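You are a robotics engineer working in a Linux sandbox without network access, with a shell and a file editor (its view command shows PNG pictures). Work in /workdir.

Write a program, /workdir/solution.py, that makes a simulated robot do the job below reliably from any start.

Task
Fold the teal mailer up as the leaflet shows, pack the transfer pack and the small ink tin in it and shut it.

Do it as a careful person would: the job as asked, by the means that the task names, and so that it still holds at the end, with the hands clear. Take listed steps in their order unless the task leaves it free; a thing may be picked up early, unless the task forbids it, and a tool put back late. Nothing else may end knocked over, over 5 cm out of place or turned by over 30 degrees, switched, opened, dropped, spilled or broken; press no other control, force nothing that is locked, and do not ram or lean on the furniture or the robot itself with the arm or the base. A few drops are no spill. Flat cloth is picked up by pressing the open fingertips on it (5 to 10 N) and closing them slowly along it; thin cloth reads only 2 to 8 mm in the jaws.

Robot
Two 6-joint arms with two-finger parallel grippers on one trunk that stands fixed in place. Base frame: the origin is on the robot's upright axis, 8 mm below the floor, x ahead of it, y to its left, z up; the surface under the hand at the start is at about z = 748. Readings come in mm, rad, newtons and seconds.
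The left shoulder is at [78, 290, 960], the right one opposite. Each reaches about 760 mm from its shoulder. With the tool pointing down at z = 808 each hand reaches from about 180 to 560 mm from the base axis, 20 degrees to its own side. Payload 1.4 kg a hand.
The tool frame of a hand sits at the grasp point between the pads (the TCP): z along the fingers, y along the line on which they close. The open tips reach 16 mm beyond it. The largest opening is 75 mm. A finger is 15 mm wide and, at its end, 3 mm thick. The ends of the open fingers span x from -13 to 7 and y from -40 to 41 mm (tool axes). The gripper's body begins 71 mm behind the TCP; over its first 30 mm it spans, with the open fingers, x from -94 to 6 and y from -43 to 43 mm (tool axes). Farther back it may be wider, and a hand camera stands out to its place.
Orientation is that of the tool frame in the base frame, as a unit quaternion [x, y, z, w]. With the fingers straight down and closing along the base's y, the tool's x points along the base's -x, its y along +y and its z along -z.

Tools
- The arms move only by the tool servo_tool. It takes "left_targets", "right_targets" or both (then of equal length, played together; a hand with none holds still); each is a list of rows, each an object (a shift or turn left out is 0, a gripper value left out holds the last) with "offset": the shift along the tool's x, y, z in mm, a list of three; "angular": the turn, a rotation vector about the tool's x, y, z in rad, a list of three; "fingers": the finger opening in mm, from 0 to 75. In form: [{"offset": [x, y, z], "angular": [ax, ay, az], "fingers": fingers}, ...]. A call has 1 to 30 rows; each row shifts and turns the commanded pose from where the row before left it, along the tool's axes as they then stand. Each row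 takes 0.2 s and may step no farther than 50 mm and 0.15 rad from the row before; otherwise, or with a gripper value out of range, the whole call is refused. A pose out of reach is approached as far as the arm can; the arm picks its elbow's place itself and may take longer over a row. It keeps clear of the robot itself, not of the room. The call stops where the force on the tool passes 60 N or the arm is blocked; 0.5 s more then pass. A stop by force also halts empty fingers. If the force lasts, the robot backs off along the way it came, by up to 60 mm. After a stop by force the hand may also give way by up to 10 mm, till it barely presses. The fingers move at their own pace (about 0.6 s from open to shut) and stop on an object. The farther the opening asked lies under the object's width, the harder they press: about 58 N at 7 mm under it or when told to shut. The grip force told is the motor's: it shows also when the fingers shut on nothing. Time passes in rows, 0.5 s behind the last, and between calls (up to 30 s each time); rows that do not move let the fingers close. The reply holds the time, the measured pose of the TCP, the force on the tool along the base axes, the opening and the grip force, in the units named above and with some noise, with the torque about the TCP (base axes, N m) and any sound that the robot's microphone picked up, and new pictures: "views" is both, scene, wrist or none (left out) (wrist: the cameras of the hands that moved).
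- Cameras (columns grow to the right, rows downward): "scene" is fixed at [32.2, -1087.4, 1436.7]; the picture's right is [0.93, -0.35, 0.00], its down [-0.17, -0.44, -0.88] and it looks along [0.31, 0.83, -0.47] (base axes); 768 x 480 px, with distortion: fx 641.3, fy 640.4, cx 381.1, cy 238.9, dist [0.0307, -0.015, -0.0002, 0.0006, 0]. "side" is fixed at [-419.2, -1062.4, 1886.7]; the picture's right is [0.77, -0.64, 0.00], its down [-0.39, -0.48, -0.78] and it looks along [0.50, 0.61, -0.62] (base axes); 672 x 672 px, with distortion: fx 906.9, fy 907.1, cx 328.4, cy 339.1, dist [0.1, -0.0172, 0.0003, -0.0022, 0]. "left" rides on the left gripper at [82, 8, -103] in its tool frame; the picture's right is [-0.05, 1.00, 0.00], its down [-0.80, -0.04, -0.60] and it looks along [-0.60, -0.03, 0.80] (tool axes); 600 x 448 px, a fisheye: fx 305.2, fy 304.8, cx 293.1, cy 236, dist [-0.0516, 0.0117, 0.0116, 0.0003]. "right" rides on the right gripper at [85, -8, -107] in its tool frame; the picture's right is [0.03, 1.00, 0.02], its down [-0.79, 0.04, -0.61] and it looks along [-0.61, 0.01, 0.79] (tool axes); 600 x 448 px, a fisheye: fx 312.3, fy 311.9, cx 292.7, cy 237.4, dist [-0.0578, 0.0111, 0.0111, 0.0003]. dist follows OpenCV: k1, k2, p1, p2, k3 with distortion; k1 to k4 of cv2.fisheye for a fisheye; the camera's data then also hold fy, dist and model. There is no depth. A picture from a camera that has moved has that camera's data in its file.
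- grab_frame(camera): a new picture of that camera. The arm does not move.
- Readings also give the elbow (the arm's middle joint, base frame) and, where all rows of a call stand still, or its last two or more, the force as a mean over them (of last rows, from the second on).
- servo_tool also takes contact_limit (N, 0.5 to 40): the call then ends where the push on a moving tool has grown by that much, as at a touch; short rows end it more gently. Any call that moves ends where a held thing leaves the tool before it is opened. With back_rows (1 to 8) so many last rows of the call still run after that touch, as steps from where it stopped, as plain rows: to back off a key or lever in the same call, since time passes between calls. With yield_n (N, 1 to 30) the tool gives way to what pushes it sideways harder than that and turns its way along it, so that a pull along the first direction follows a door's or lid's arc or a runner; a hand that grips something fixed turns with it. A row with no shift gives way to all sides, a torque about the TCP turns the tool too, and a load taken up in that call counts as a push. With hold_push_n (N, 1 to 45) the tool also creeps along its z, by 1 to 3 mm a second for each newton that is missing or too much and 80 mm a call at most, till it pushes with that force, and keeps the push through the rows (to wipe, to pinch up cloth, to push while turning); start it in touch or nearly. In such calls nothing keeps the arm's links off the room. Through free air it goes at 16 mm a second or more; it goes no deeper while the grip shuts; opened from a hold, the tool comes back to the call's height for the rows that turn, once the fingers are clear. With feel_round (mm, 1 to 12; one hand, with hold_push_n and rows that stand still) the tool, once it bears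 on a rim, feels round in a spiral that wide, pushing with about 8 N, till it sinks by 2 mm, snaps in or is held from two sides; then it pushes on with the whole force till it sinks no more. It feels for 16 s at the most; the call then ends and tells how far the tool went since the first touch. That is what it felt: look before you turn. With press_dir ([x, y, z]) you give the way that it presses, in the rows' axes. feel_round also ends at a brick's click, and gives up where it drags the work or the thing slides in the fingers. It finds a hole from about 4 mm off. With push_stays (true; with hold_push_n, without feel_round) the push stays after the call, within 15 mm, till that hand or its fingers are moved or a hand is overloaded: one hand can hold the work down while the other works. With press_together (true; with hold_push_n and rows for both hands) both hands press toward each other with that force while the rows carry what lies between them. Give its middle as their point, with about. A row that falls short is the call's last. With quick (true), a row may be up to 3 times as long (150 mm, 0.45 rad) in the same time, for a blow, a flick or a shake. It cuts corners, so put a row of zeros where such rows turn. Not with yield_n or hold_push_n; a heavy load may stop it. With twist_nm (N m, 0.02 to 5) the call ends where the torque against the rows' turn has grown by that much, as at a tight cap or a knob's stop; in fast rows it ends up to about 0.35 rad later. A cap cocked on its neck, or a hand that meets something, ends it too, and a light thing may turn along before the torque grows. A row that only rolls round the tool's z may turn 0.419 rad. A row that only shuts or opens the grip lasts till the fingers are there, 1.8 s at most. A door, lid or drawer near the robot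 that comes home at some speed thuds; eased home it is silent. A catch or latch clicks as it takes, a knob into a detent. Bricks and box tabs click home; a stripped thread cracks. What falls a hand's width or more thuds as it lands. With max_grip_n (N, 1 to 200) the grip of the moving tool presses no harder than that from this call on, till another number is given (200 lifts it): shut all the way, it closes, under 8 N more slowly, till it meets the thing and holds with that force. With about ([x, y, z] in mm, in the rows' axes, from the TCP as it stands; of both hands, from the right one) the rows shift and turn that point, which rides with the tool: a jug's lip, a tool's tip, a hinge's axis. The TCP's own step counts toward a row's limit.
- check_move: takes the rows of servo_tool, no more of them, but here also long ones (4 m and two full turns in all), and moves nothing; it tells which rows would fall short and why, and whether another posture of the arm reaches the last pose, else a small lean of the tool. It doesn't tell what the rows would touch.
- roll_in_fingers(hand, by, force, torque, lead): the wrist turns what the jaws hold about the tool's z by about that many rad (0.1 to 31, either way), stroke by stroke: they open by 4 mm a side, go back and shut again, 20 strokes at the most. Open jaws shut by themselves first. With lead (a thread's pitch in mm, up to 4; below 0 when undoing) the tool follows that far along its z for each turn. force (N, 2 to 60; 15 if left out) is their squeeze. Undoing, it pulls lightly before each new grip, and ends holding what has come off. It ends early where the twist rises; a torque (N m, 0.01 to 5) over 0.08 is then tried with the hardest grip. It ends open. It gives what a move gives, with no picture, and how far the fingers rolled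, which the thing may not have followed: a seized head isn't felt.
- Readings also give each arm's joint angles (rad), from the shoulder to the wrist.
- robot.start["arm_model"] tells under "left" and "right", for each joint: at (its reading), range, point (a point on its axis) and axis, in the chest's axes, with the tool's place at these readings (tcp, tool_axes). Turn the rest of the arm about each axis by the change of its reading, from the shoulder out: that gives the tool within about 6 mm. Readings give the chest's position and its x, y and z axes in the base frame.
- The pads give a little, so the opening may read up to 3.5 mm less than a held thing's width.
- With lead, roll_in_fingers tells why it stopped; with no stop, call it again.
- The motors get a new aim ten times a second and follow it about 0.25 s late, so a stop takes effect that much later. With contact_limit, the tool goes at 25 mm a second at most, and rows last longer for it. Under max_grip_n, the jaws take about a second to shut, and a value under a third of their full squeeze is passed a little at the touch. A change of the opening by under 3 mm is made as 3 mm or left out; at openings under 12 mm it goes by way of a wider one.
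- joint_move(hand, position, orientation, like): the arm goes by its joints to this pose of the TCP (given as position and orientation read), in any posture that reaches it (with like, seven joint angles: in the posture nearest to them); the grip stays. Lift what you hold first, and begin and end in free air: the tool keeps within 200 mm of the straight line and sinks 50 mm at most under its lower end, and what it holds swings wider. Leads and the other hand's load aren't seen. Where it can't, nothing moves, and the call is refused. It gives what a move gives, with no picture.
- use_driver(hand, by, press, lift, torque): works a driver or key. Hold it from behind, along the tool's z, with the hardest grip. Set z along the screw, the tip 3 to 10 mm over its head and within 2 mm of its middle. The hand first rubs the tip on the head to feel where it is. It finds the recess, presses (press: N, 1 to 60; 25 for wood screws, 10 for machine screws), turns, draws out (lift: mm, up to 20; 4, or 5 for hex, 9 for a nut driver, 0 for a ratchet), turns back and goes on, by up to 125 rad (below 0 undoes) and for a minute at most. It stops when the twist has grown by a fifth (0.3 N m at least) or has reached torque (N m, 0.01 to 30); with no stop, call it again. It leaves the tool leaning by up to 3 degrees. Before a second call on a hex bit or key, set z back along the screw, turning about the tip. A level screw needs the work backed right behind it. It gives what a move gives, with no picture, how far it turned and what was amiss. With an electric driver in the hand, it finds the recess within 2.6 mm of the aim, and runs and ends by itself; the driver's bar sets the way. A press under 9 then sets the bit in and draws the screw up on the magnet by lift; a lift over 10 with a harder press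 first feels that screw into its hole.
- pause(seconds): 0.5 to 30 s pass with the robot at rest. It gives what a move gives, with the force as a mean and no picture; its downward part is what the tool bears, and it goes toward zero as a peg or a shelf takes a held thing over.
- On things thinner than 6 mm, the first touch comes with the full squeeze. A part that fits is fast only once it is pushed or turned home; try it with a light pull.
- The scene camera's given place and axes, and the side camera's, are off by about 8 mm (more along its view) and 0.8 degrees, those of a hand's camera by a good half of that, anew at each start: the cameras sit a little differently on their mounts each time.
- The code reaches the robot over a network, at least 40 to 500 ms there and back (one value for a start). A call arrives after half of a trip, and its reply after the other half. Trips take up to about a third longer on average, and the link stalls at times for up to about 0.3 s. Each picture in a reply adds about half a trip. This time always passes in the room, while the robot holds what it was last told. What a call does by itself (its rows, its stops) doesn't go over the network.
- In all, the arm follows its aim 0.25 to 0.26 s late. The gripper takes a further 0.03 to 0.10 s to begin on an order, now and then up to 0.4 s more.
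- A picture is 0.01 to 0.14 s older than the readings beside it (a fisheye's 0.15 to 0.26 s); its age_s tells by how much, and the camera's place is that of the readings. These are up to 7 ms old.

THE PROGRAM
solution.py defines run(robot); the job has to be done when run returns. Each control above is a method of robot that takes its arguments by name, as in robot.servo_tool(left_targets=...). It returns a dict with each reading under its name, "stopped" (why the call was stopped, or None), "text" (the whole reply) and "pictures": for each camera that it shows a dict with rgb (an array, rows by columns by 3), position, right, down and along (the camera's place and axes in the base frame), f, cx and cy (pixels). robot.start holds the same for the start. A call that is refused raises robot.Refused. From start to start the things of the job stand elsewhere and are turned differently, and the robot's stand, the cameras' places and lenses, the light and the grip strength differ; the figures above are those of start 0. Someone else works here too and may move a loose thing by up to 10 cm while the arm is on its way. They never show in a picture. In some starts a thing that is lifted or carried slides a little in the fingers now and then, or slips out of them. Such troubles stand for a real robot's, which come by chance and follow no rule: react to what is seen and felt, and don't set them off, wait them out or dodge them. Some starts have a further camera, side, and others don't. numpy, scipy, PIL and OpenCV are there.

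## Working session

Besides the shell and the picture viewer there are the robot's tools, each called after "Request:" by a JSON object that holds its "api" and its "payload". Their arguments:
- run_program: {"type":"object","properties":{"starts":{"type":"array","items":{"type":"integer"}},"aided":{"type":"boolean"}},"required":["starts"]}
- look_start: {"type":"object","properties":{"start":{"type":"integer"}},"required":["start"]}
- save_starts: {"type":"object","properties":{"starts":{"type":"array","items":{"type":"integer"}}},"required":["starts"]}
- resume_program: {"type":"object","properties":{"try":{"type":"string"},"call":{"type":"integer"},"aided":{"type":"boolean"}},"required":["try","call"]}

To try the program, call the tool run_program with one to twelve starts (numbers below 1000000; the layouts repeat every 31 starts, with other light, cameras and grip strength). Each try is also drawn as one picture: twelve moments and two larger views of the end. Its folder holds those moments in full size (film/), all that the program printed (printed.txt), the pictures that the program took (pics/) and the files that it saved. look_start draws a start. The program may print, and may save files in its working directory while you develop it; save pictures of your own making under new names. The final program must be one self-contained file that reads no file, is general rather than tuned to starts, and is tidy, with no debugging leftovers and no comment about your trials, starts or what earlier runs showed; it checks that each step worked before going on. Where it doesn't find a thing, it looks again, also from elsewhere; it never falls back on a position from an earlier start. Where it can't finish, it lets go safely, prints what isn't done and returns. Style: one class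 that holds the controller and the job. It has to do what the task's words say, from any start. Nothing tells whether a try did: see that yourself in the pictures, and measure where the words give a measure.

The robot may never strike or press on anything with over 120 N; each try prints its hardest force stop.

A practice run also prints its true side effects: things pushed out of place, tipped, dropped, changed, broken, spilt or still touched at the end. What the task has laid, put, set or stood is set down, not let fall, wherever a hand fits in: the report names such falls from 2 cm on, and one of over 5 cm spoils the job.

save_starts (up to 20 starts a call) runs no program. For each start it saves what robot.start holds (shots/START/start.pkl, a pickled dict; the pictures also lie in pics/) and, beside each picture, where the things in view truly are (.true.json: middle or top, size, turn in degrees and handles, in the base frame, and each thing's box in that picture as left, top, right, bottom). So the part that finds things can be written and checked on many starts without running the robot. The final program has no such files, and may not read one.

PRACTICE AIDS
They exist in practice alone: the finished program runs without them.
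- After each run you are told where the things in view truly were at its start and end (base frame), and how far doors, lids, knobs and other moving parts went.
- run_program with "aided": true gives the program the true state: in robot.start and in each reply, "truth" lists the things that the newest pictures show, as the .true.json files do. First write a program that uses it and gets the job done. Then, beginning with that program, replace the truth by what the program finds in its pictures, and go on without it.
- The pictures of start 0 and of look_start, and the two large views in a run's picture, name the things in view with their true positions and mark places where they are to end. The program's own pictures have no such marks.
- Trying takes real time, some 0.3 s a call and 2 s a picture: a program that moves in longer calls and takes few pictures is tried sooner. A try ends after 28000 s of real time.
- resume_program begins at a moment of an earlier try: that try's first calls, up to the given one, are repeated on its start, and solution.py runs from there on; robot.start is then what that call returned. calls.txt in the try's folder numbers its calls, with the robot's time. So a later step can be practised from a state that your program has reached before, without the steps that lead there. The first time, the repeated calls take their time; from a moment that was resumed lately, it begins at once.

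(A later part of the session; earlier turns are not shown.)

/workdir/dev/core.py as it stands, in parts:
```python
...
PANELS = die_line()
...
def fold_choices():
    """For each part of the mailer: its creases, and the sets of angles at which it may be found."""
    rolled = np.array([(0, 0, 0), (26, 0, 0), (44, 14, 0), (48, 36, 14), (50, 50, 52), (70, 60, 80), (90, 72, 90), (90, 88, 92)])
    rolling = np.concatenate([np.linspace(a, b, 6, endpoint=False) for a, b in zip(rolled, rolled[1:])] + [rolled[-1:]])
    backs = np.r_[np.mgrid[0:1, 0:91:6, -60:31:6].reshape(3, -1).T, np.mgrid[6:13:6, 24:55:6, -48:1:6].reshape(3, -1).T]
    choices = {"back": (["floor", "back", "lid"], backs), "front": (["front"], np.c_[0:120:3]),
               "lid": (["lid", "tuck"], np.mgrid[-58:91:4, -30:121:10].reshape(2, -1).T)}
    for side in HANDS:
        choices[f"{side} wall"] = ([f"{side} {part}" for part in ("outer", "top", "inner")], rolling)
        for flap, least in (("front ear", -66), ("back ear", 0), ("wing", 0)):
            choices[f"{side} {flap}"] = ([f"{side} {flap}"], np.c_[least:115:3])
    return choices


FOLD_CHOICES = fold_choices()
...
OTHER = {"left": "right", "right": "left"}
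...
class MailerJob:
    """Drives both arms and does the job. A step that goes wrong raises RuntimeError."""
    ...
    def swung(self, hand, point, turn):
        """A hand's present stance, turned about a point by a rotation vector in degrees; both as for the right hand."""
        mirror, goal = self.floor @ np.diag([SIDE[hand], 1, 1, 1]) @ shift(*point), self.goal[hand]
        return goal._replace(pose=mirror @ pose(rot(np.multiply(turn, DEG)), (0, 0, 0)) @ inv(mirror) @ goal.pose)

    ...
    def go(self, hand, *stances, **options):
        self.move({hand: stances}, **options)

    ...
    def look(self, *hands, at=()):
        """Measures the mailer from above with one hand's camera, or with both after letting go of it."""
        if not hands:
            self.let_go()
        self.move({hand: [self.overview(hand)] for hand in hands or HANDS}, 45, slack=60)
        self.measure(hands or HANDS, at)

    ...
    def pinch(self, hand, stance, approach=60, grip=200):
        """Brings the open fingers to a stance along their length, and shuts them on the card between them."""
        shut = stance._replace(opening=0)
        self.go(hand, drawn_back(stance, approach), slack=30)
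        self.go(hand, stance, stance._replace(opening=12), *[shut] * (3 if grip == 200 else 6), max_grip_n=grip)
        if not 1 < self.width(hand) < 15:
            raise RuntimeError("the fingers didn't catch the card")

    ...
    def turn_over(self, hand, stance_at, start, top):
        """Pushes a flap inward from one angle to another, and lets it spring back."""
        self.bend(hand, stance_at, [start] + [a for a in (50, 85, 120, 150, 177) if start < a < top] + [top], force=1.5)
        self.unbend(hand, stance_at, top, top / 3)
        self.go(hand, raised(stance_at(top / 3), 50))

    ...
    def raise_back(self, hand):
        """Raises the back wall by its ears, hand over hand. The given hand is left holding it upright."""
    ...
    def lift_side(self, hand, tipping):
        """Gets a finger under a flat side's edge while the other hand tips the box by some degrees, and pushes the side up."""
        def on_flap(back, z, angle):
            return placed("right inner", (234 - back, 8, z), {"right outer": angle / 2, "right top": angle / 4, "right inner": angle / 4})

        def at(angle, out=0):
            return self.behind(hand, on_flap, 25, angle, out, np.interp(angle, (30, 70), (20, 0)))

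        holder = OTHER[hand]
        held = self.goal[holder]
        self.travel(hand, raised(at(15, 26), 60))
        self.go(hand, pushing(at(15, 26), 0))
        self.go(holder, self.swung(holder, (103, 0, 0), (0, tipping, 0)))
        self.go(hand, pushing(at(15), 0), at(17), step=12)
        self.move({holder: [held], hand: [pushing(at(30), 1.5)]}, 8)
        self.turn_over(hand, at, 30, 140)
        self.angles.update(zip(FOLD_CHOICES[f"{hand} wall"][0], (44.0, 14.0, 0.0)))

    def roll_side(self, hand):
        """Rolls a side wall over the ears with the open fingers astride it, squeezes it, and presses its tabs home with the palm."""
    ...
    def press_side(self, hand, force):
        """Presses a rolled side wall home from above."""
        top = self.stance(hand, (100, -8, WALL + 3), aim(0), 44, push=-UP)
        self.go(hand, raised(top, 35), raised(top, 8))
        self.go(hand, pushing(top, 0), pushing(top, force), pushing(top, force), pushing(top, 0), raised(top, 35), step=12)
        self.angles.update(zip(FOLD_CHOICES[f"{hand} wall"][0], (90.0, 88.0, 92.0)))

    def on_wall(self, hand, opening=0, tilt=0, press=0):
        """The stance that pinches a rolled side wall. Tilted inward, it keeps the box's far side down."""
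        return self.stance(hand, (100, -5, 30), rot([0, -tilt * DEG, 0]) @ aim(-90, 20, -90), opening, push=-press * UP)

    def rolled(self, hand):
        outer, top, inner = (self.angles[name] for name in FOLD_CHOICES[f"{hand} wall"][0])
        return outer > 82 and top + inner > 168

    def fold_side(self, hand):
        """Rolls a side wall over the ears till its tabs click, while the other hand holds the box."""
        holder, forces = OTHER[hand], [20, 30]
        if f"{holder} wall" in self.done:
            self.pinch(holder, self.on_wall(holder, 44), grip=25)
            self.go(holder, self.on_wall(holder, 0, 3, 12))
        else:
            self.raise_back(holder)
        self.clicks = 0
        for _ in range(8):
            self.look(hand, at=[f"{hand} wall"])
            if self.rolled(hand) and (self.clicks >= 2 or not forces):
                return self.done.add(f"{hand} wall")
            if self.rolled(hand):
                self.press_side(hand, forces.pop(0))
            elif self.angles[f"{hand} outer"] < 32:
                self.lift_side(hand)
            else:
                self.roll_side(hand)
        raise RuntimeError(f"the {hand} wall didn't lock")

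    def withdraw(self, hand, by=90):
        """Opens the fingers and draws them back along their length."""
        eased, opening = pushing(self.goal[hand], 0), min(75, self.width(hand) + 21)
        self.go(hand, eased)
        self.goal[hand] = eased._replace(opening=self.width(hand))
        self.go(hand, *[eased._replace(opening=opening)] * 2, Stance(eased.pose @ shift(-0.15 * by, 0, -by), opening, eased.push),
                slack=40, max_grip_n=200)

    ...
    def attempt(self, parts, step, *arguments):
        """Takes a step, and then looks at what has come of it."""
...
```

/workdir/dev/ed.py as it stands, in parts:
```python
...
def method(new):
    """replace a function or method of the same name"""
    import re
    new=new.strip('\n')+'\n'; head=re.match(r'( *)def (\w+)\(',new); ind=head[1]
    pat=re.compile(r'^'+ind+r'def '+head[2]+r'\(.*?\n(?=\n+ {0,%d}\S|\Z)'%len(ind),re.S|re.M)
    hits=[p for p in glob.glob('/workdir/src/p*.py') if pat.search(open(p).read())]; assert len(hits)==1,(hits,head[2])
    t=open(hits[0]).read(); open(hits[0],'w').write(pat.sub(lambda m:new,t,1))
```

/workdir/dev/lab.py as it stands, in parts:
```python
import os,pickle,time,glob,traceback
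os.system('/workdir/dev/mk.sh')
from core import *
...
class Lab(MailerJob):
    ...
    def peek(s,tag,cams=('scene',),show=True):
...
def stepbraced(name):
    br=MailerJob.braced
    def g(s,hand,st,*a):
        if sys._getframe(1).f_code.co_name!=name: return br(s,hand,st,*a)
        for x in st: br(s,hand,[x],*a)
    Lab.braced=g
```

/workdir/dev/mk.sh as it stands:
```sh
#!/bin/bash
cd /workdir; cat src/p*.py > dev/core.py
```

View /workdir/v/m.png

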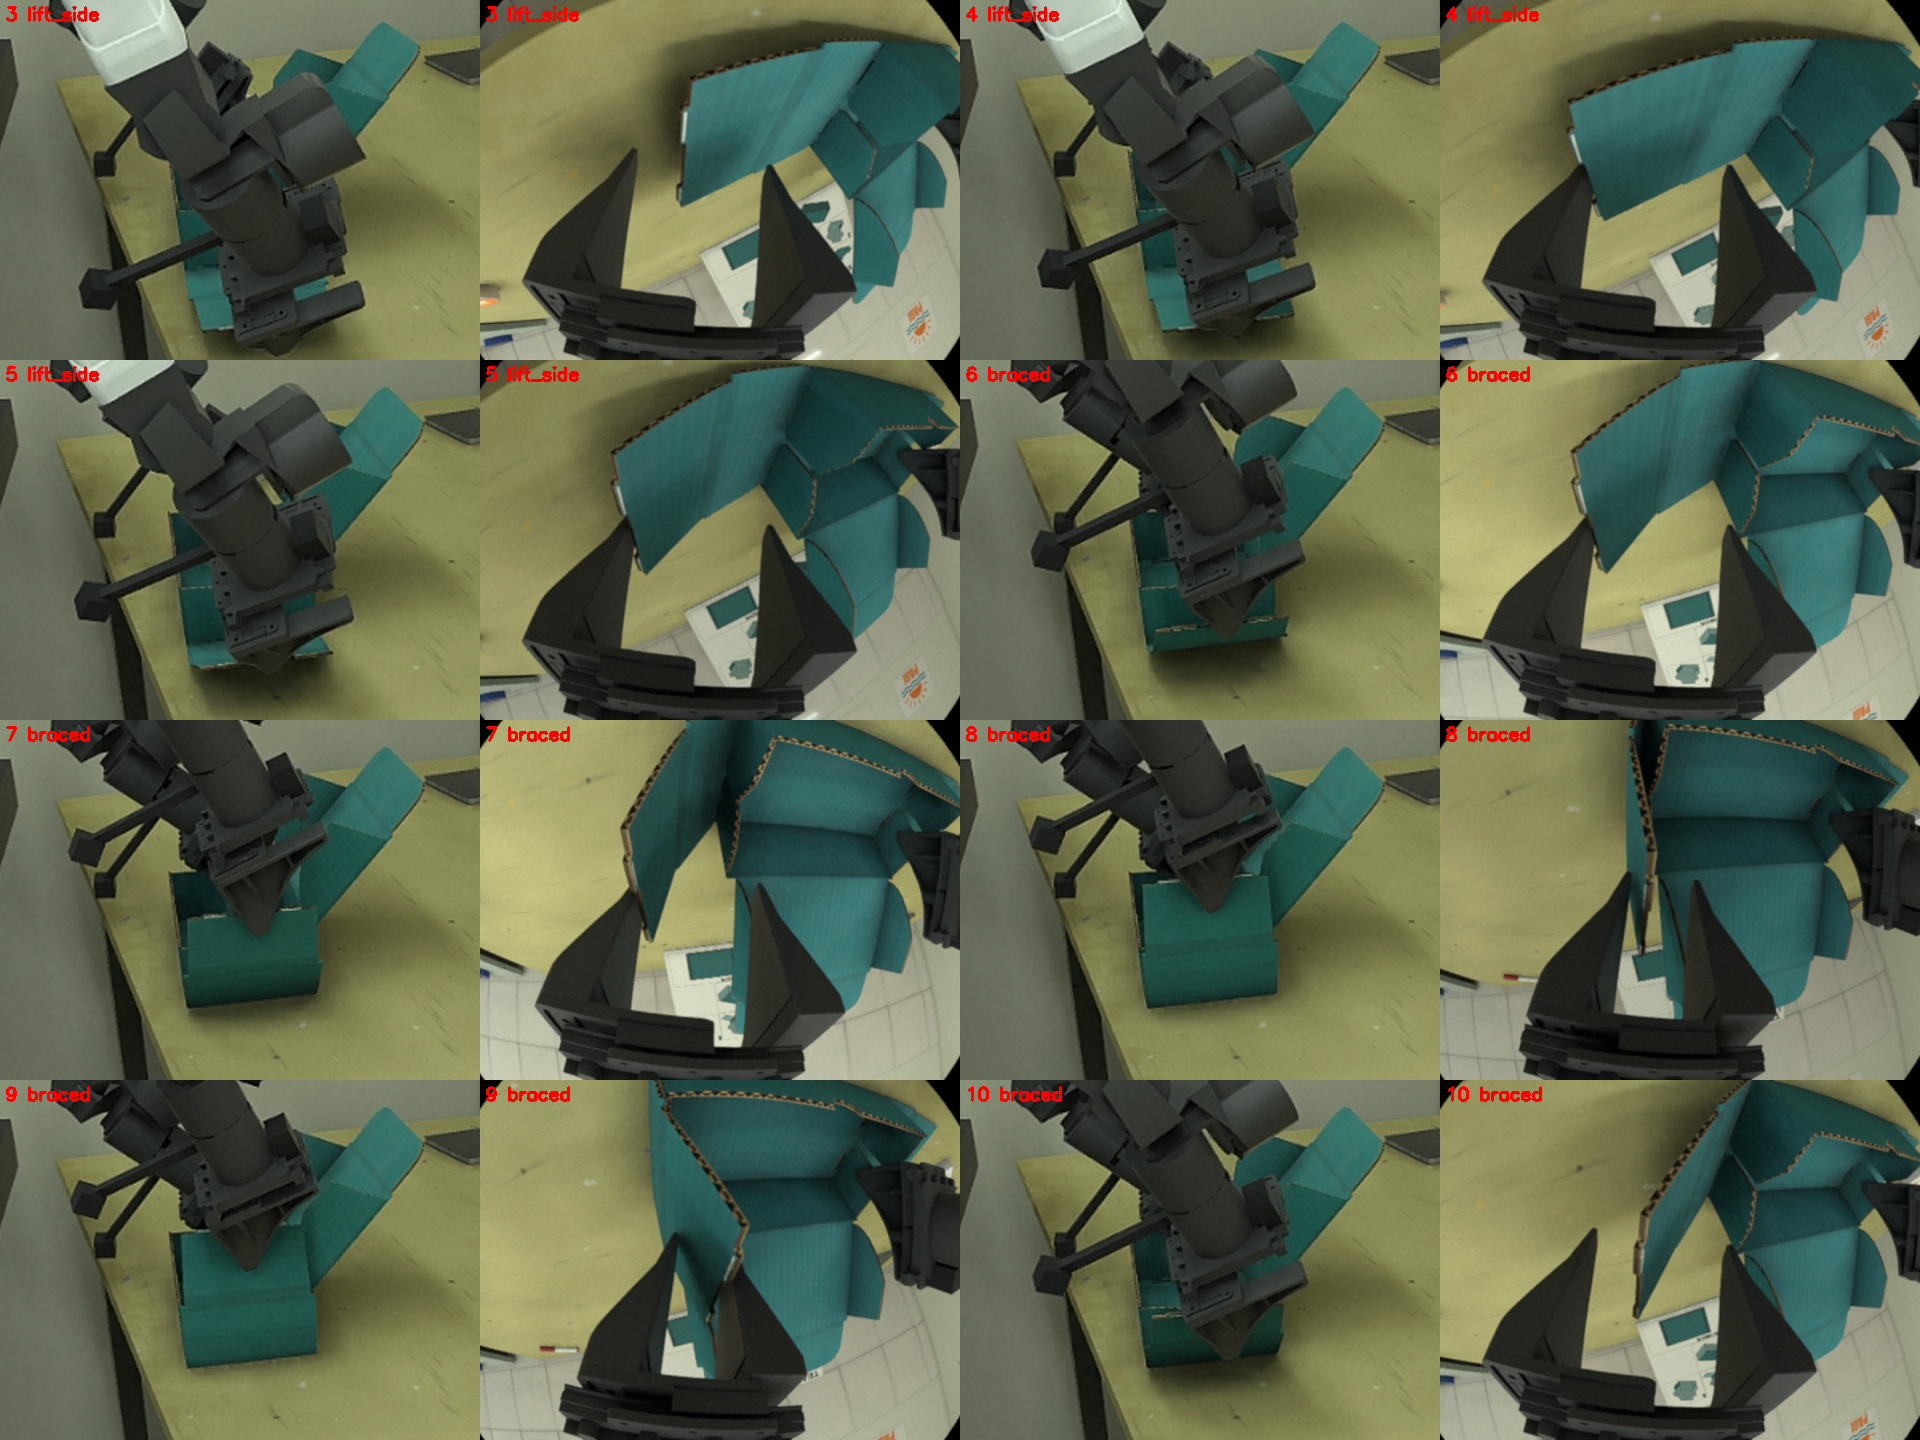

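```bash
cd /workdir && python3 - <<'E'
import sys; sys.path.insert(0,'/workdir/dev'); from ed import *
method('''
    def fold_side(self, hand):
        """Rolls a side wall over the ears till its tabs click, while the other hand holds the box."""
        holder, forces, tipping = OTHER[hand], [20, 30], 5
        by_ear = f"{holder} wall" not in self.done
        if by_ear:
            self.raise_back(holder)
        else:
            self.pinch(holder, self.on_wall(holder, 44), grip=25)
            self.go(holder, self.on_wall(holder, 0, 3, 12))
            tipping += 3
        self.clicks = 0
        for _ in range(7):
            self.look(hand, at=[f"{hand} wall"])
            if self.rolled(hand) and (self.clicks >= 2 or not forces):
                return self.done.add(f"{hand} wall")
            if by_ear and self.angles["back"] < 89:
                self.go(holder, self.swung(holder, PANELS["back"][1], (min(91 - self.angles["back"], 7), 0, 0)))
                self.angles["back"] = 89.0
            if self.rolled(hand):
                self.press_side(hand, forces.pop(0))
            elif np.dot([self.angles[name] for name in FOLD_CHOICES[f"{hand} wall"][0]], (1, 0.5, 0.5)) < 30:
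                self.lift_side(hand, tipping)
                tipping += 1.5
            else:
                self.roll_side(hand)
        raise RuntimeError(f"the {hand} wall didn't lock")
''')
sub('''    rolling = np.concatenate([np.linspace(a, b, 6, endpoint=False) for a, b in zip(rolled, rolled[1:])] + [rolled[-1:]])
''','''    rolling = np.concatenate([np.linspace(a, b, 6, endpoint=False) for a, b in zip(rolled, rolled[1:])]
                             + [rolled[-1:], np.mgrid[20:53:4, 0:41:10, 1:2].reshape(3, -1).T])
''')
sub("(44.0, 14.0, 0.0)","(44.0, 2.0, 2.0)")
sub("self.turn_over(hand, at, 30, 140)","self.turn_over(hand, at, 30, 135)")
E
cat > solution.py <<'E'
import sys; sys.path.insert(0,'/workdir/dev')
from lab import *
@guarded
def run(robot):
    s=Lab(robot,'088_start12/c368')
    s.auto=('scene','right'); s.show=(2,3,4,5); stepbraced('roll_side')
    s.peek('start',s.auto,False)
    s.roll_side('right')
    s.auto=None
    s.look('right',at=['right wall'])
    s.done.add('right wall'); s.look(at=['back','right wall'])
    Lab.braced=MailerJob.braced
    s.attempt(['left wall'],s.fold_side,'left')
E
python3 dev/dry.py 2>&1 | grep -v card | tail -5
```

```text
dry done
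```

Request:
{"api": "resume_program", "payload": {"try": "088_start12", "call": 368, "aided": true}}

```text
start 12: the program ran to its end; ended at 953 s after 170 calls; force stops 0; side effects: none; picture: runs/089_start12/film.png
truly, at the start (base frame, mm): teal mailer middle [480.0, 30.0, 739.0], turned -135.0 degrees; transfer pack middle [454.0, 385.0, 748.0], turned 54.0 degrees; teal mailer inside top [482.0, 27.0, 741.0], turned -135.0 degrees; small ink tin middle [559.0, -481.0, 746.0], turned 68.0 degrees; teal mailer right inner wall middle [336.0, -116.0, 739.0], turned to 0.0 degrees (shut 90.0, open 0.0); teal mailer left front ear middle [504.0, 185.0, 739.0], turned to -0.0 degrees (shut 90.0, open 0.0)
truly, at the end (base frame, mm): teal mailer middle [422.0, 7.0, 739.0], turned -91.0 degrees; transfer pack middle [454.0, 385.0, 748.0], turned 54.0 degrees; teal mailer inside top [426.0, 7.0, 741.0], turned -91.0 degrees; small ink tin middle [559.0, -481.0, 746.0], turned 68.0 degrees; teal mailer right wall top middle [420.0, -94.0, 803.0], turned to 89.8 degrees (shut 90.0, open 0.0); teal mailer right lid wing middle [504.0, -88.0, 864.0], turned to 88.5 degrees (shut 90.0, open 0.0); teal mailer left lid wing middle [508.0, 94.0, 864.0], turned to 95.6 degrees (shut 90.0, open 0.0); teal mailer left wall top middle [424.0, 107.0, 802.0], turned to 91.0 degrees (shut 90.0, open 0.0); teal mailer right outer wall middle [419.0, -97.0, 771.0], turned to 89.6 degrees (shut 90.0, open 0.0); teal mailer right front ear middle [385.0, -93.0, 770.0], turned to 89.5 degrees (shut 90.0, open 0.0); teal mailer right inner wall middle [420.0, -90.0, 772.0], turned to 89.6 degrees (shut 90.0, open 0.0); teal mailer left outer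 wall middle [424.0, 110.0, 771.0], turned to 89.6 degrees (shut 90.0, open 0.0); teal mailer left front ear middle [390.0, 107.0, 770.0], turned to 89.5 degrees (shut 90.0, open 0.0); teal mailer left inner wall middle [424.0, 103.0, 771.0], turned to 88.4 degrees (shut 90.0, open 0.0); teal mailer right back ear middle [454.0, -94.0, 770.0], turned to 89.5 degrees (shut 90.0, open 0.0); teal mailer left back ear middle [458.0, 106.0, 770.0], turned to 89.5 degrees (shut 90.0, open 0.0)
truly, parts that move: teal mailer right inner wall turns from 90 (shut) to 0 (open) degrees: 0 at the start, 0 to 107.4 on the way, 89.6 at the end; teal mailer left front ear turns from 90 (shut) to 0 (open) degrees: -0 at the start, -0 to 97.3 on the way, 89.5 at the end; teal mailer left back ear turns from 90 (shut) to 0 (open) degrees: 87.8 at the start, 87.4 to 98.3 on the way, 89.5 at the end; teal mailer left outer wall turns from 90 (shut) to 0 (open) degrees: 0.2 at the start, 0.1 to 90.6 on the way, 89.6 at the end; teal mailer left wall top turns from 90 (shut) to 0 (open) degrees: 0 at the start, 0 to 98.8 on the way, 91 at the end; teal mailer left inner wall turns from 90 (shut) to 0 (open) degrees: -0 at the start, -0 to 111.1 on the way, 88.4 at the end; teal mailer left lid wing turns from 90 (shut) to 0 (open) degrees: 93.6 at the start, 93.5 to 95.8 on the way, 95.6 at the end; teal mailer back wall turns from 90 (shut) to 0 (open) degrees: 90 at the start, 89.4 to 90.3 on the way, 89.5 at the end
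Trying again: the left wall didn't lock.
```

```bash
cd /workdir && ./L
```

```text
089_start12
start | B=90 F=88 lid=-42 Lbe=89 Lfe=87 Lw=94 Rw=95 | box[3 4 -1] l[102 26 24] e[1 -4 -4] f[2 -5 18] w2 g55 r[154 -18 174] e[2 0 -1] f[1 -1 0]
1 roll_side | Rfe=86 Ro=45 | box[3 4 -1] l[102 26 24] e[1 -4 -4] f[1 -5 18] w2 g55 r[252 -7 38] e[1 -1 0] f[0 0 2] w50
2 braced | Rbe=90 Ro=50 | box[3 4 -1] l[102 26 24] e[1 -4 -4] f[0 -4 17] w2 g55 r[198 -6 45] e[2 0 1] f[1 2 -2] w50
3 braced | Rfe=88 Ro=75 Rt=2 Ri=2 | box[3 4 -1] l[100 26 25] e[-1 -4 -3] f[1 -5 18] w2 g55 r[150 -6 61] e[2 0 1] f[0 0 -2] w54
4 braced | Rbe=93 Rfe=91 Ro=90 Rt=16 Ri=6 Rw=112 | box[-2 6 -1] l[102 28 25] e[1 -2 -3] f[2 -4 14] w2 g55 r[122 -1 60] e[15 5 -4] f[10 -4 4] w62
5 braced | Lbe=91 Lfe=90 Rbe=95 Rfe=94 Rt=56 Ri=11 | box[-3 6 -1] l[102 28 25] e[1 -2 -3] f[4 -4 16] w2 g55 r[85 -8 66] e[2 -2 -2] f[3 -2 3] w62
6 braced | Rt=82 | box[-3 6 -1] l[102 29 25] e[1 -2 -3] f[3 -3 16] w2 g55 r[72 -11 55] e[-6 -5 0] f[2 -2 2] w59
7 braced | Rfe=90 Rt=99 Ri=15 | box[-3 6 -1] l[103 29 25] e[2 -2 -3] f[1 -4 16] w2 g55 r[72 -9 44] e[-7 -4 -2] f[4 -2 1] w53 g2
8 braced | Ri=33 | box[-3 6 -1] l[103 29 25] e[2 -2 -3] f[3 -3 15] w2 g55 r[77 -3 34] e[-8 -5 -2] f[2 -3 4] w44 g1
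9 braced | Ri=48 | box[-4 6 -1] l[105 29 25] e[4 -1 -3] f[2 -3 17] w2 g55 r[83 6 27] e[-7 -5 -1] f[-1 -1 3] w35 g1
10 braced | Rbe=92 Rt=96 Ri=65 | box[-3 7 -1] l[105 29 25] e[4 -1 -3] f[0 -1 17] w2 g55 r[87 19 15] e[-6 -3 0] f[1 -2 3] w29 g7
11 braced | | box[-3 7 -1] l[105 29 25] e[4 -1 -3] f[1 -1 17] w2 g55 r[87 19 15] e[-6 -3 2] f[0 -2 2] w29 g7
 KEY stopped in row 3 (right hand) the held thing left the tool; the commanded pose is now the measured one
 KEY heard click, click
12 braced | Lbe=88 Lfe=85 Rbe=90 Rt=80 Ri=99 | box[-4 12 -1] yaw1 l[107 31 24] e[6 0 -4] f[1 0 16] w2 g55 r[96 22 15] e[-3 0 1] f[0 0 0] w13
13 braced | | box[-4 12 -1] yaw1 l[107 31 24] e[6 0 -4] f[1 0 16] w2 g55 r[96 22 15] e[-3 0 1] f[0 0 0] w13
14 braced | | box[-4 12 0] yaw1 l[107 31 24] e[6 1 -4] f[1 -1 16] w2 g55 r[95 23 15] e[-6 1 0] f[-1 -1 2] w9 g55
15 braced | | box[-4 12 0] yaw1 l[107 31 24] e[6 1 -4] f[1 0 17] w2 g55 r[95 23 15] e[-6 1 0] f[0 -1 2] w9 g55
16 braced | | box[-4 12 0] yaw1 l[107 31 24] e[6 1 -4] f[2 0 17] w2 g54 r[95 23 15] e[-6 1 0] f[1 -1 1] w9 g55
17 braced | | box[-4 12 0] yaw1 l[107 31 24] e[6 1 -4] f[1 0 16] w2 g55 r[95 23 15] e[-6 1 0] f[1 0 2] w9 g55
18 roll_side | Rt=84 Ri=97 | box[-4 12 -1] yaw1 l[107 31 24] e[6 1 -4] f[2 1 15] w2 g55 r[98 18 8] e[-2 -4 -4] f[-3 0 24] w9 g8
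19 roll_side | Rt=89 Ri=90 | box[-4 12 -1] yaw1 l[107 31 24] e[6 1 -4] f[0 0 15] w2 g55 r[94 18 8] e[-6 -4 -4] f[-3 1 22] w18
20 withdraw | | box[-4 12 -1] yaw1 l[107 31 24] e[6 1 -4] f[1 -2 18] w2 g55 r[95 24 15] e[-5 2 3] f[0 0 -1] w18
21 withdraw | | box[-4 12 -1] yaw1 l[107 31 24] e[6 1 -4] f[2 0 18] w2 g55 r[98 -34 85] e[-2 -1 0] f[0 2 -1] w39
run 436 Rw=95 | box[0 0] ERR Rt-12 
run 442 | box[2 1] ERR Rt-23 
>> fold_side left
fold_side 448 Rw=90 | box[2 2] ERR Rt-23 
fold_side 462 | box[1 4] ERR Rt-24 Rw+5 
 KEY heard click, click
fold_side 473 Lfe=90 Lt=81 | box[2 1] ERR Lt-13 Rt-24 
fold_side 484 Lo=90 Lt=91 | box[2 1] yaw1 ERR Lo-6 Lt-23 Rt-25 
fold_side 495 | box[1 2] yaw-1 ERR Lo-7 Lt-23 Rt-25 
fold_side 506 | box[1 1] yaw-1 ERR Lo-8 Lt-23 Rt-25 
fold_side 517 | box[2 1] ERR Lo-7 Lt-23 Rt-25 
TROUBLE 525 the left wall didn't lock ['fold_side:1533']
find_mailer 534 Li=88 | box[1 2] yaw1 ERR Lfe-6 Rfe-7 Rt-18 
find_mailer 538 | box[3 2] yaw1 ERR Lbe-5 Lfe-6 Lo-6 Lt-22 Rfe-6 Rt-24 
Trying again: the left wall didn't lock.
```

View /workdir/v/m.png

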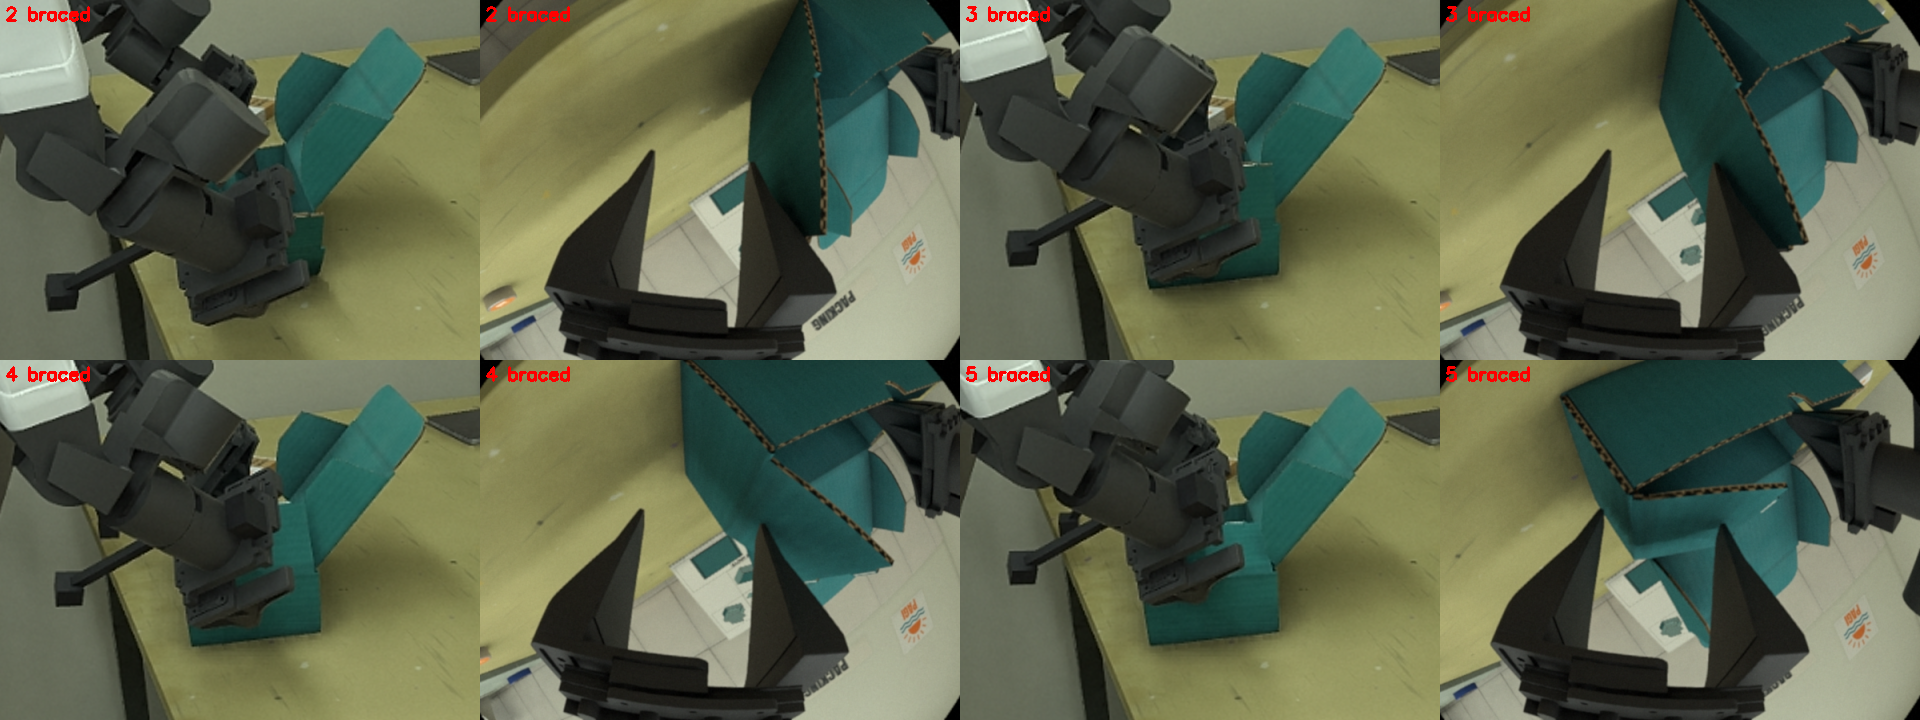

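```bash
cd /workdir && cat dev/t7.py; grep -n "def fit_mailer" -A62 src/p20_vision.py; grep -n "def outline_in" -A42 src/p20_vision.py; ls runs/089_start12/v*.pkl | tr '\n' ' ' | sed 's/runs\/089_start12\///g'
```

```text
import sys; sys.path.insert(0,'/workdir/dev')
from lab import *
# usage: run 'call,call' part...
V=[v for v in load_views(sys.argv[1]) if v['file'].split()[1][:3] in sys.argv[2].split(',')]
fit=track(V,V[0]['floor'],V[0]['angles'],sys.argv[3:])
print(fit['count'],round(fit['share'],2),{SH[k]:(round(V[0]['angles'][k]),round(fit['angles'][k]),int(fit['hits'][k]),int(fit['due'][k])) for k in NAMES},(inv(V[0]['floor'])@fit['floor'])[:2,3])
montage([draw_fit(v,fit['floor'],fit['angles'],c) for v,c in zip(V,fit['cameras'])],len(V))
105:def fit_mailer(views, floor, angles, spread, loose=None, slack=(0.35, 1.6), reaches=(12, 8, 5, 3, 2)):
106-    """Pulls the model's outline onto the pictures' edges.
107-
108-    spread: how far the floor may be off (x, y, z, yaw); loose: the same for creases, by name;
109-    slack: the same for each camera (degrees, mm).
110-    """
111-    loose = loose or {}
112-    own = 4 + len(loose)
113-    sigma = np.r_[spread, list(loose.values()), np.tile([slack[0] * DEG] * 3 + [slack[1]] * 3 + [0.3], len(views))]
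114-
115-    def state(z):
116-        x = z * sigma
117-        bent = {**angles, **{name: angles[name] + a for name, a in zip(loose, x[4:own])}}
118-        rest = x[own:].reshape(-1, 7)
119-        return floor @ flat_pose(*x[:4]), bent, [v["pose"] @ twist(r) for v, r in zip(views, rest)], rest[:, 6]
120-
121-    def misses(z, found):
122-        where, bent, cameras, bleed = state(z)
123-        poses = np.array(list(panel_poses(where, bent).values()))
124-        parts = []
125-        for view, camera, b, (numbers, local, target, normal) in zip(views, cameras, bleed, found):
126-            t = poses[EDGE_PANEL[numbers]]
127-            points = np.einsum("nij,nj->ni", t[:, :3, :3], local) + t[:, :3, 3]
128-            parts.append(((project(view, points, camera) - target) * normal).sum(1) + b)
129-        return np.concatenate(parts)
130-
131-    z, eye = np.zeros(len(sigma)), np.eye(len(sigma))
132-    for reach in reaches:
133-        where, bent, cameras, _ = state(z)
134-        poses, found, expected = panel_poses(where, bent), [], []
135-        for view, camera in zip(views, cameras):
136-            numbers, local, uv, normal, kind = outline_in({**view, "pose": camera}, poses)
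137-            offset = find_edges(view, uv, normal, kind, reach)
138-            ok = np.isfinite(offset)
139-            found.append((numbers[ok], local[ok], uv[ok] + offset[ok, None] * normal[ok], normal[ok]))
140-            expected.append(numbers[ok | (kind != SHADE_STEP)])
141-        scale = max(0.7, reach / 4)
142-        for _ in range(3):
143-            r = misses(z, found)
144-            j = np.array([(misses(z + 1e-3 * e, found) - r) / 1e-3 for e in eye]).T
145-            step = np.zeros(len(z))
146-            for _ in range(4):
147-                w = 1 / (scale ** 2 + (r + j @ step) ** 2) / 2
148-                information = j.T @ (j * w[:, None]) + eye
149-                step = -np.linalg.solve(information, j.T @ (w * r) + z)
150-            z = z + step
151-    where, bent, cameras, _ = state(z)
152-    matched = np.concatenate([f[0] for f in found])[np.abs(misses(z, found)) < 1.6]
153-    hits, due = (np.bincount(EDGE_PANEL[n], minlength=len(PANELS)) for n in (matched, np.concatenate(expected)))
154-    covariance = np.linalg.inv(information) * np.outer(sigma, sigma)
155-    return {"floor": where, "angles": bent, "cameras": cameras, "covariance": covariance,
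156-            "hits": dict(zip(PANELS, hits)), "due": dict(zip(PANELS, due)),
157-            "count": hits.sum(), "share": hits.sum() / max(due.sum(), 1)}
158-
159-
160-def table_grid(z, cell):
161-    """Points of the table's plane in front of the robot, rows along x and columns along y."""
162-    x, y = np.meshgrid(np.arange(0, 1100, cell), np.arange(0, 1600, cell), indexing="ij")
163-    return np.stack([x + GRID_CORNER[0], y + GRID_CORNER[1], np.full(x.shape, z)], -1)
164-
165-
166-def search_blank(view, z):
167-    """The flat blank's best rough place in a picture, and how much of it is seen there (0 to 1)."""
63:def outline_in(view, poses, numbers=np.arange(len(EDGE_PANEL))):
64-    """The edge samples that should show: numbers, points in the blank, pixels, normals, and how each shows."""
65-    eye = view["pose"][:3, 3]
66-    t = np.array(list(poses.values()))[EDGE_PANEL[numbers]]
67-    back = eye - np.einsum("nij,nj->ni", t[:, :3, :3], EDGE_POINT[numbers]) - t[:, :3, 3]
68-    distance, facing = np.linalg.norm(back, axis=1), (unit(back) * t[:, :3, 2]).sum(1)
69-    local = EDGE_POINT[numbers] + np.sign(facing)[:, None] * HALF_CARD * UP
70-    points = np.einsum("nij,nj->ni", t[:, :3, :3], local) + t[:, :3, 3]
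71-    out = np.einsum("nij,nj->ni", t[:, :3, :3], EDGE_OUT[numbers])
72-    along = np.cross(t[:, :3, 2], out)
73-    aside = unit(np.cross(along, points - eye))
74-    aside *= (np.sign((aside * out).sum(1)) * distance / view["f"])[:, None]
75-    probes = np.r_[points - 2.5 * aside, points + 0.7 * aside, points + 3 * aside + 2 * unit(aside)]
76-    within, *beyond = (card_depth(poses, eye, probes).reshape(3, -1) - 1) * distance
77-    kind = np.where(np.min(beyond, 0) == np.inf, AGAINST_ROOM, np.where((unit(back) * out).sum(1) > 0.25, CUT_EDGE, SHADE_STEP))
78-    shown = (np.abs(facing) > 0.12) & (np.min(beyond, 0) > 12) & (np.abs(within) < np.where(kind == AGAINST_ROOM, np.inf, 14))
79-    uv = project(view, points)
80-    tangent = project(view, points + along) - uv
81-    normal = unit(np.c_[tangent[:, 1], -tangent[:, 0]])
82-    normal *= np.sign(((project(view, points + aside) - uv) * normal).sum(1))[:, None]
83-    shown &= sample(view["clear"], uv) > 0.99
84-    return numbers[shown], local[shown], uv[shown], normal[shown], kind[shown]
85-
86-
87-def find_edges(view, uv, normal, kind, reach):
88-    """Along each normal, the offset in pixels to where a panel's teal ends; NaN where it doesn't."""
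89-    if not len(uv):
90-        return np.zeros(0)
91-    s, kind = np.arange(-reach - 3, reach + 3.01, 0.5), kind[:, None]
92-    grid = uv[:, None] + s[None, :, None] * normal[:, None]
93-    teal, chroma, clear = (sample(view[k], grid) for k in ("teal", "chroma", "clear"))
94-    drop = chroma[:, 5:-7] - chroma[:, 7:-5]
95-    drop = np.where(kind == SHADE_STEP, np.abs(drop), drop)
96-    ends = np.where(kind == AGAINST_ROOM, teal[:, 12:] < 0.45 * teal[:, :-12],
97-                    (drop > 3 + 0.08 * chroma[:, 6:-6]) & (np.abs(s[6:-6]) <= 5))
98-    score = drop * ends * (teal[:, :-12] > 0.2) * (clear[:, 12:] > 0.99) * (1 - 0.5 * np.abs(s[6:-6]) / reach)
99-    rows, k = np.arange(len(uv)), np.clip(score.argmax(1), 1, drop.shape[1] - 2)
100-    a, b, c = drop[rows, k - 1], drop[rows, k], drop[rows, k + 1]
101-    offset = s[k + 6] + 0.25 * np.clip((a - c) / np.minimum(a - 2 * b + c, -1e-3), -2, 2)
102-    return np.where(score[rows, k] > 3, offset, np.nan)
103-
104-
105-def fit_mailer(views, floor, angles, spread, loose=None, slack=(0.35, 1.6), reaches=(12, 8, 5, 3, 2)):
v436_right.pkl v441_left.pkl v442_right.pkl v448_left.pkl v462_left.pkl v473_left.pkl v484_left.pkl v495_left.pkl v506_left.pkl v517_left.pkl v533_left.pkl v534_right.pkl v537_left.pkl v538_right.pkl 
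```

```bash
cd /workdir && python3 dev/t7.py 089_start12 537,538 && sed -n 1,62p src/p20_vision.py
```

```text
312 0.96 {'B': (89, 90, 0, 2), 'F': (88, 88, 73, 76), 'lid': (-41, -42, 7, 7), 'tuck': (0, 0, 3, 4), 'Lbe': (85, 85, 4, 4), 'Lfe': (83, 84, 14, 14), 'Lo': (89, 89, 36, 38), 'Lt': (88, 88, 26, 26), 'Li': (92, 92, 2, 2), 'Lw': (94, 96, 31, 32), 'Rbe': (90, 90, 0, 0), 'Rfe': (83, 84, 13, 13), 'Ro': (89, 89, 35, 37), 'Rt': (72, 73, 31, 31), 'Ri': (90, 91, 3, 4), 'Rw': (88, 89, 32, 32)} [1.  1.2]


# ------------------------------------------------------------------ pictures

AGAINST_ROOM, CUT_EDGE, SHADE_STEP = range(3)         # how a panel's edge shows
GRID_CORNER, CELL = np.array([0.0, -850.0]), 6.0      # the grid in which the table is charted


def camera_pose(picture):
    u, _, vt = np.linalg.svd(np.array([picture["right"], picture["down"], picture["along"]], float).T)
    return pose(u @ vt, picture["position"])


def project(view, points, camera=None):
    c = apply(inv(view["pose"] if camera is None else camera), points)
    d = view["dist"]
    if view["model"] == "fisheye":
        r = np.maximum(np.hypot(c[..., 0], c[..., 1]), 1e-9)
        angle = np.arctan2(r, c[..., 2])
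        a2 = np.minimum(angle, 1.4) ** 2
        scale = angle * (1 + a2 * (d[0] + a2 * (d[1] + a2 * (d[2] + a2 * d[3])))) / r
        x, y = c[..., 0] * scale, c[..., 1] * scale
    else:
        z = np.maximum(c[..., 2], 1.0)
        a, b = c[..., 0] / z, c[..., 1] / z
        r2 = np.minimum(a * a + b * b, 1.5)
        k = 1 + r2 * (d[0] + r2 * (d[1] + r2 * d[4]))
        x = a * k + 2 * d[2] * a * b + d[3] * (r2 + 2 * a * a)
        y = b * k + d[2] * (r2 + 2 * b * b) + 2 * d[3] * a * b
    return np.clip(np.stack([view["f"] * x + view["cx"], view["fy"] * y + view["cy"]], -1), -1e4, 1e4)


def sample(image, uv):
    """Values of an image at an array of pixel positions; zero outside it."""
    grid = uv.astype(np.float32).reshape(len(uv), -1, 2)
    return cv2.remap(image, grid[..., 0], grid[..., 1], cv2.INTER_LINEAR).reshape(uv.shape[:-1] + image.shape[2:])


def make_view(picture, camera, hulls=(), balls=()):
    """A picture ready for measuring: its colours, its tealness, and where the robot doesn't hide it."""
    view = {k: picture[k] for k in ("f", "fy", "cx", "cy", "dist", "model")}
    rgb = cv2.GaussianBlur(picture["rgb"].astype(np.float32), (0, 0), 0.7)
    chroma = rgb[..., 1] + rgb[..., 2] - 2 * rgb[..., 0]
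    view.update(pose=camera, rgb=rgb, chroma=chroma, teal=chroma / (rgb.sum(-1) + 20))
    clear = np.zeros(rgb.shape[:2], np.uint8)
    clear[3:-3, 3:-3] = 1
    if view["model"] == "fisheye":
        rows, columns = np.indices(clear.shape)
        clear[np.hypot(columns - view["cx"], rows - view["cy"]) > 1.02 * view["f"]] = 0
    for hull in hulls:
        dense = np.concatenate([(s * hull[:, None] + (1 - s) * hull[None]).reshape(-1, 3) for s in (0.25, 0.5)])
        cv2.fillConvexPoly(clear, cv2.convexHull(project(view, dense).astype(np.int32)), 0)
    for *centre, radius in balls:
        ahead = apply(inv(camera), centre)
        if ahead[2] > 0:
            u, v = project(view, centre)
            cv2.circle(clear, (int(u), int(v)), int(view["f"] * np.arcsin(min(1, radius / np.linalg.norm(ahead)))), 0, -1)
    view["clear"] = cv2.erode(clear, np.ones((11, 11), np.uint8)).astype(np.float32)
    view["evidence"] = view["clear"] * np.where(view["teal"] > 0.24, 1, np.where(rgb.sum(-1) > 230, -1, -0.4)).astype(np.float32)
    return view
```

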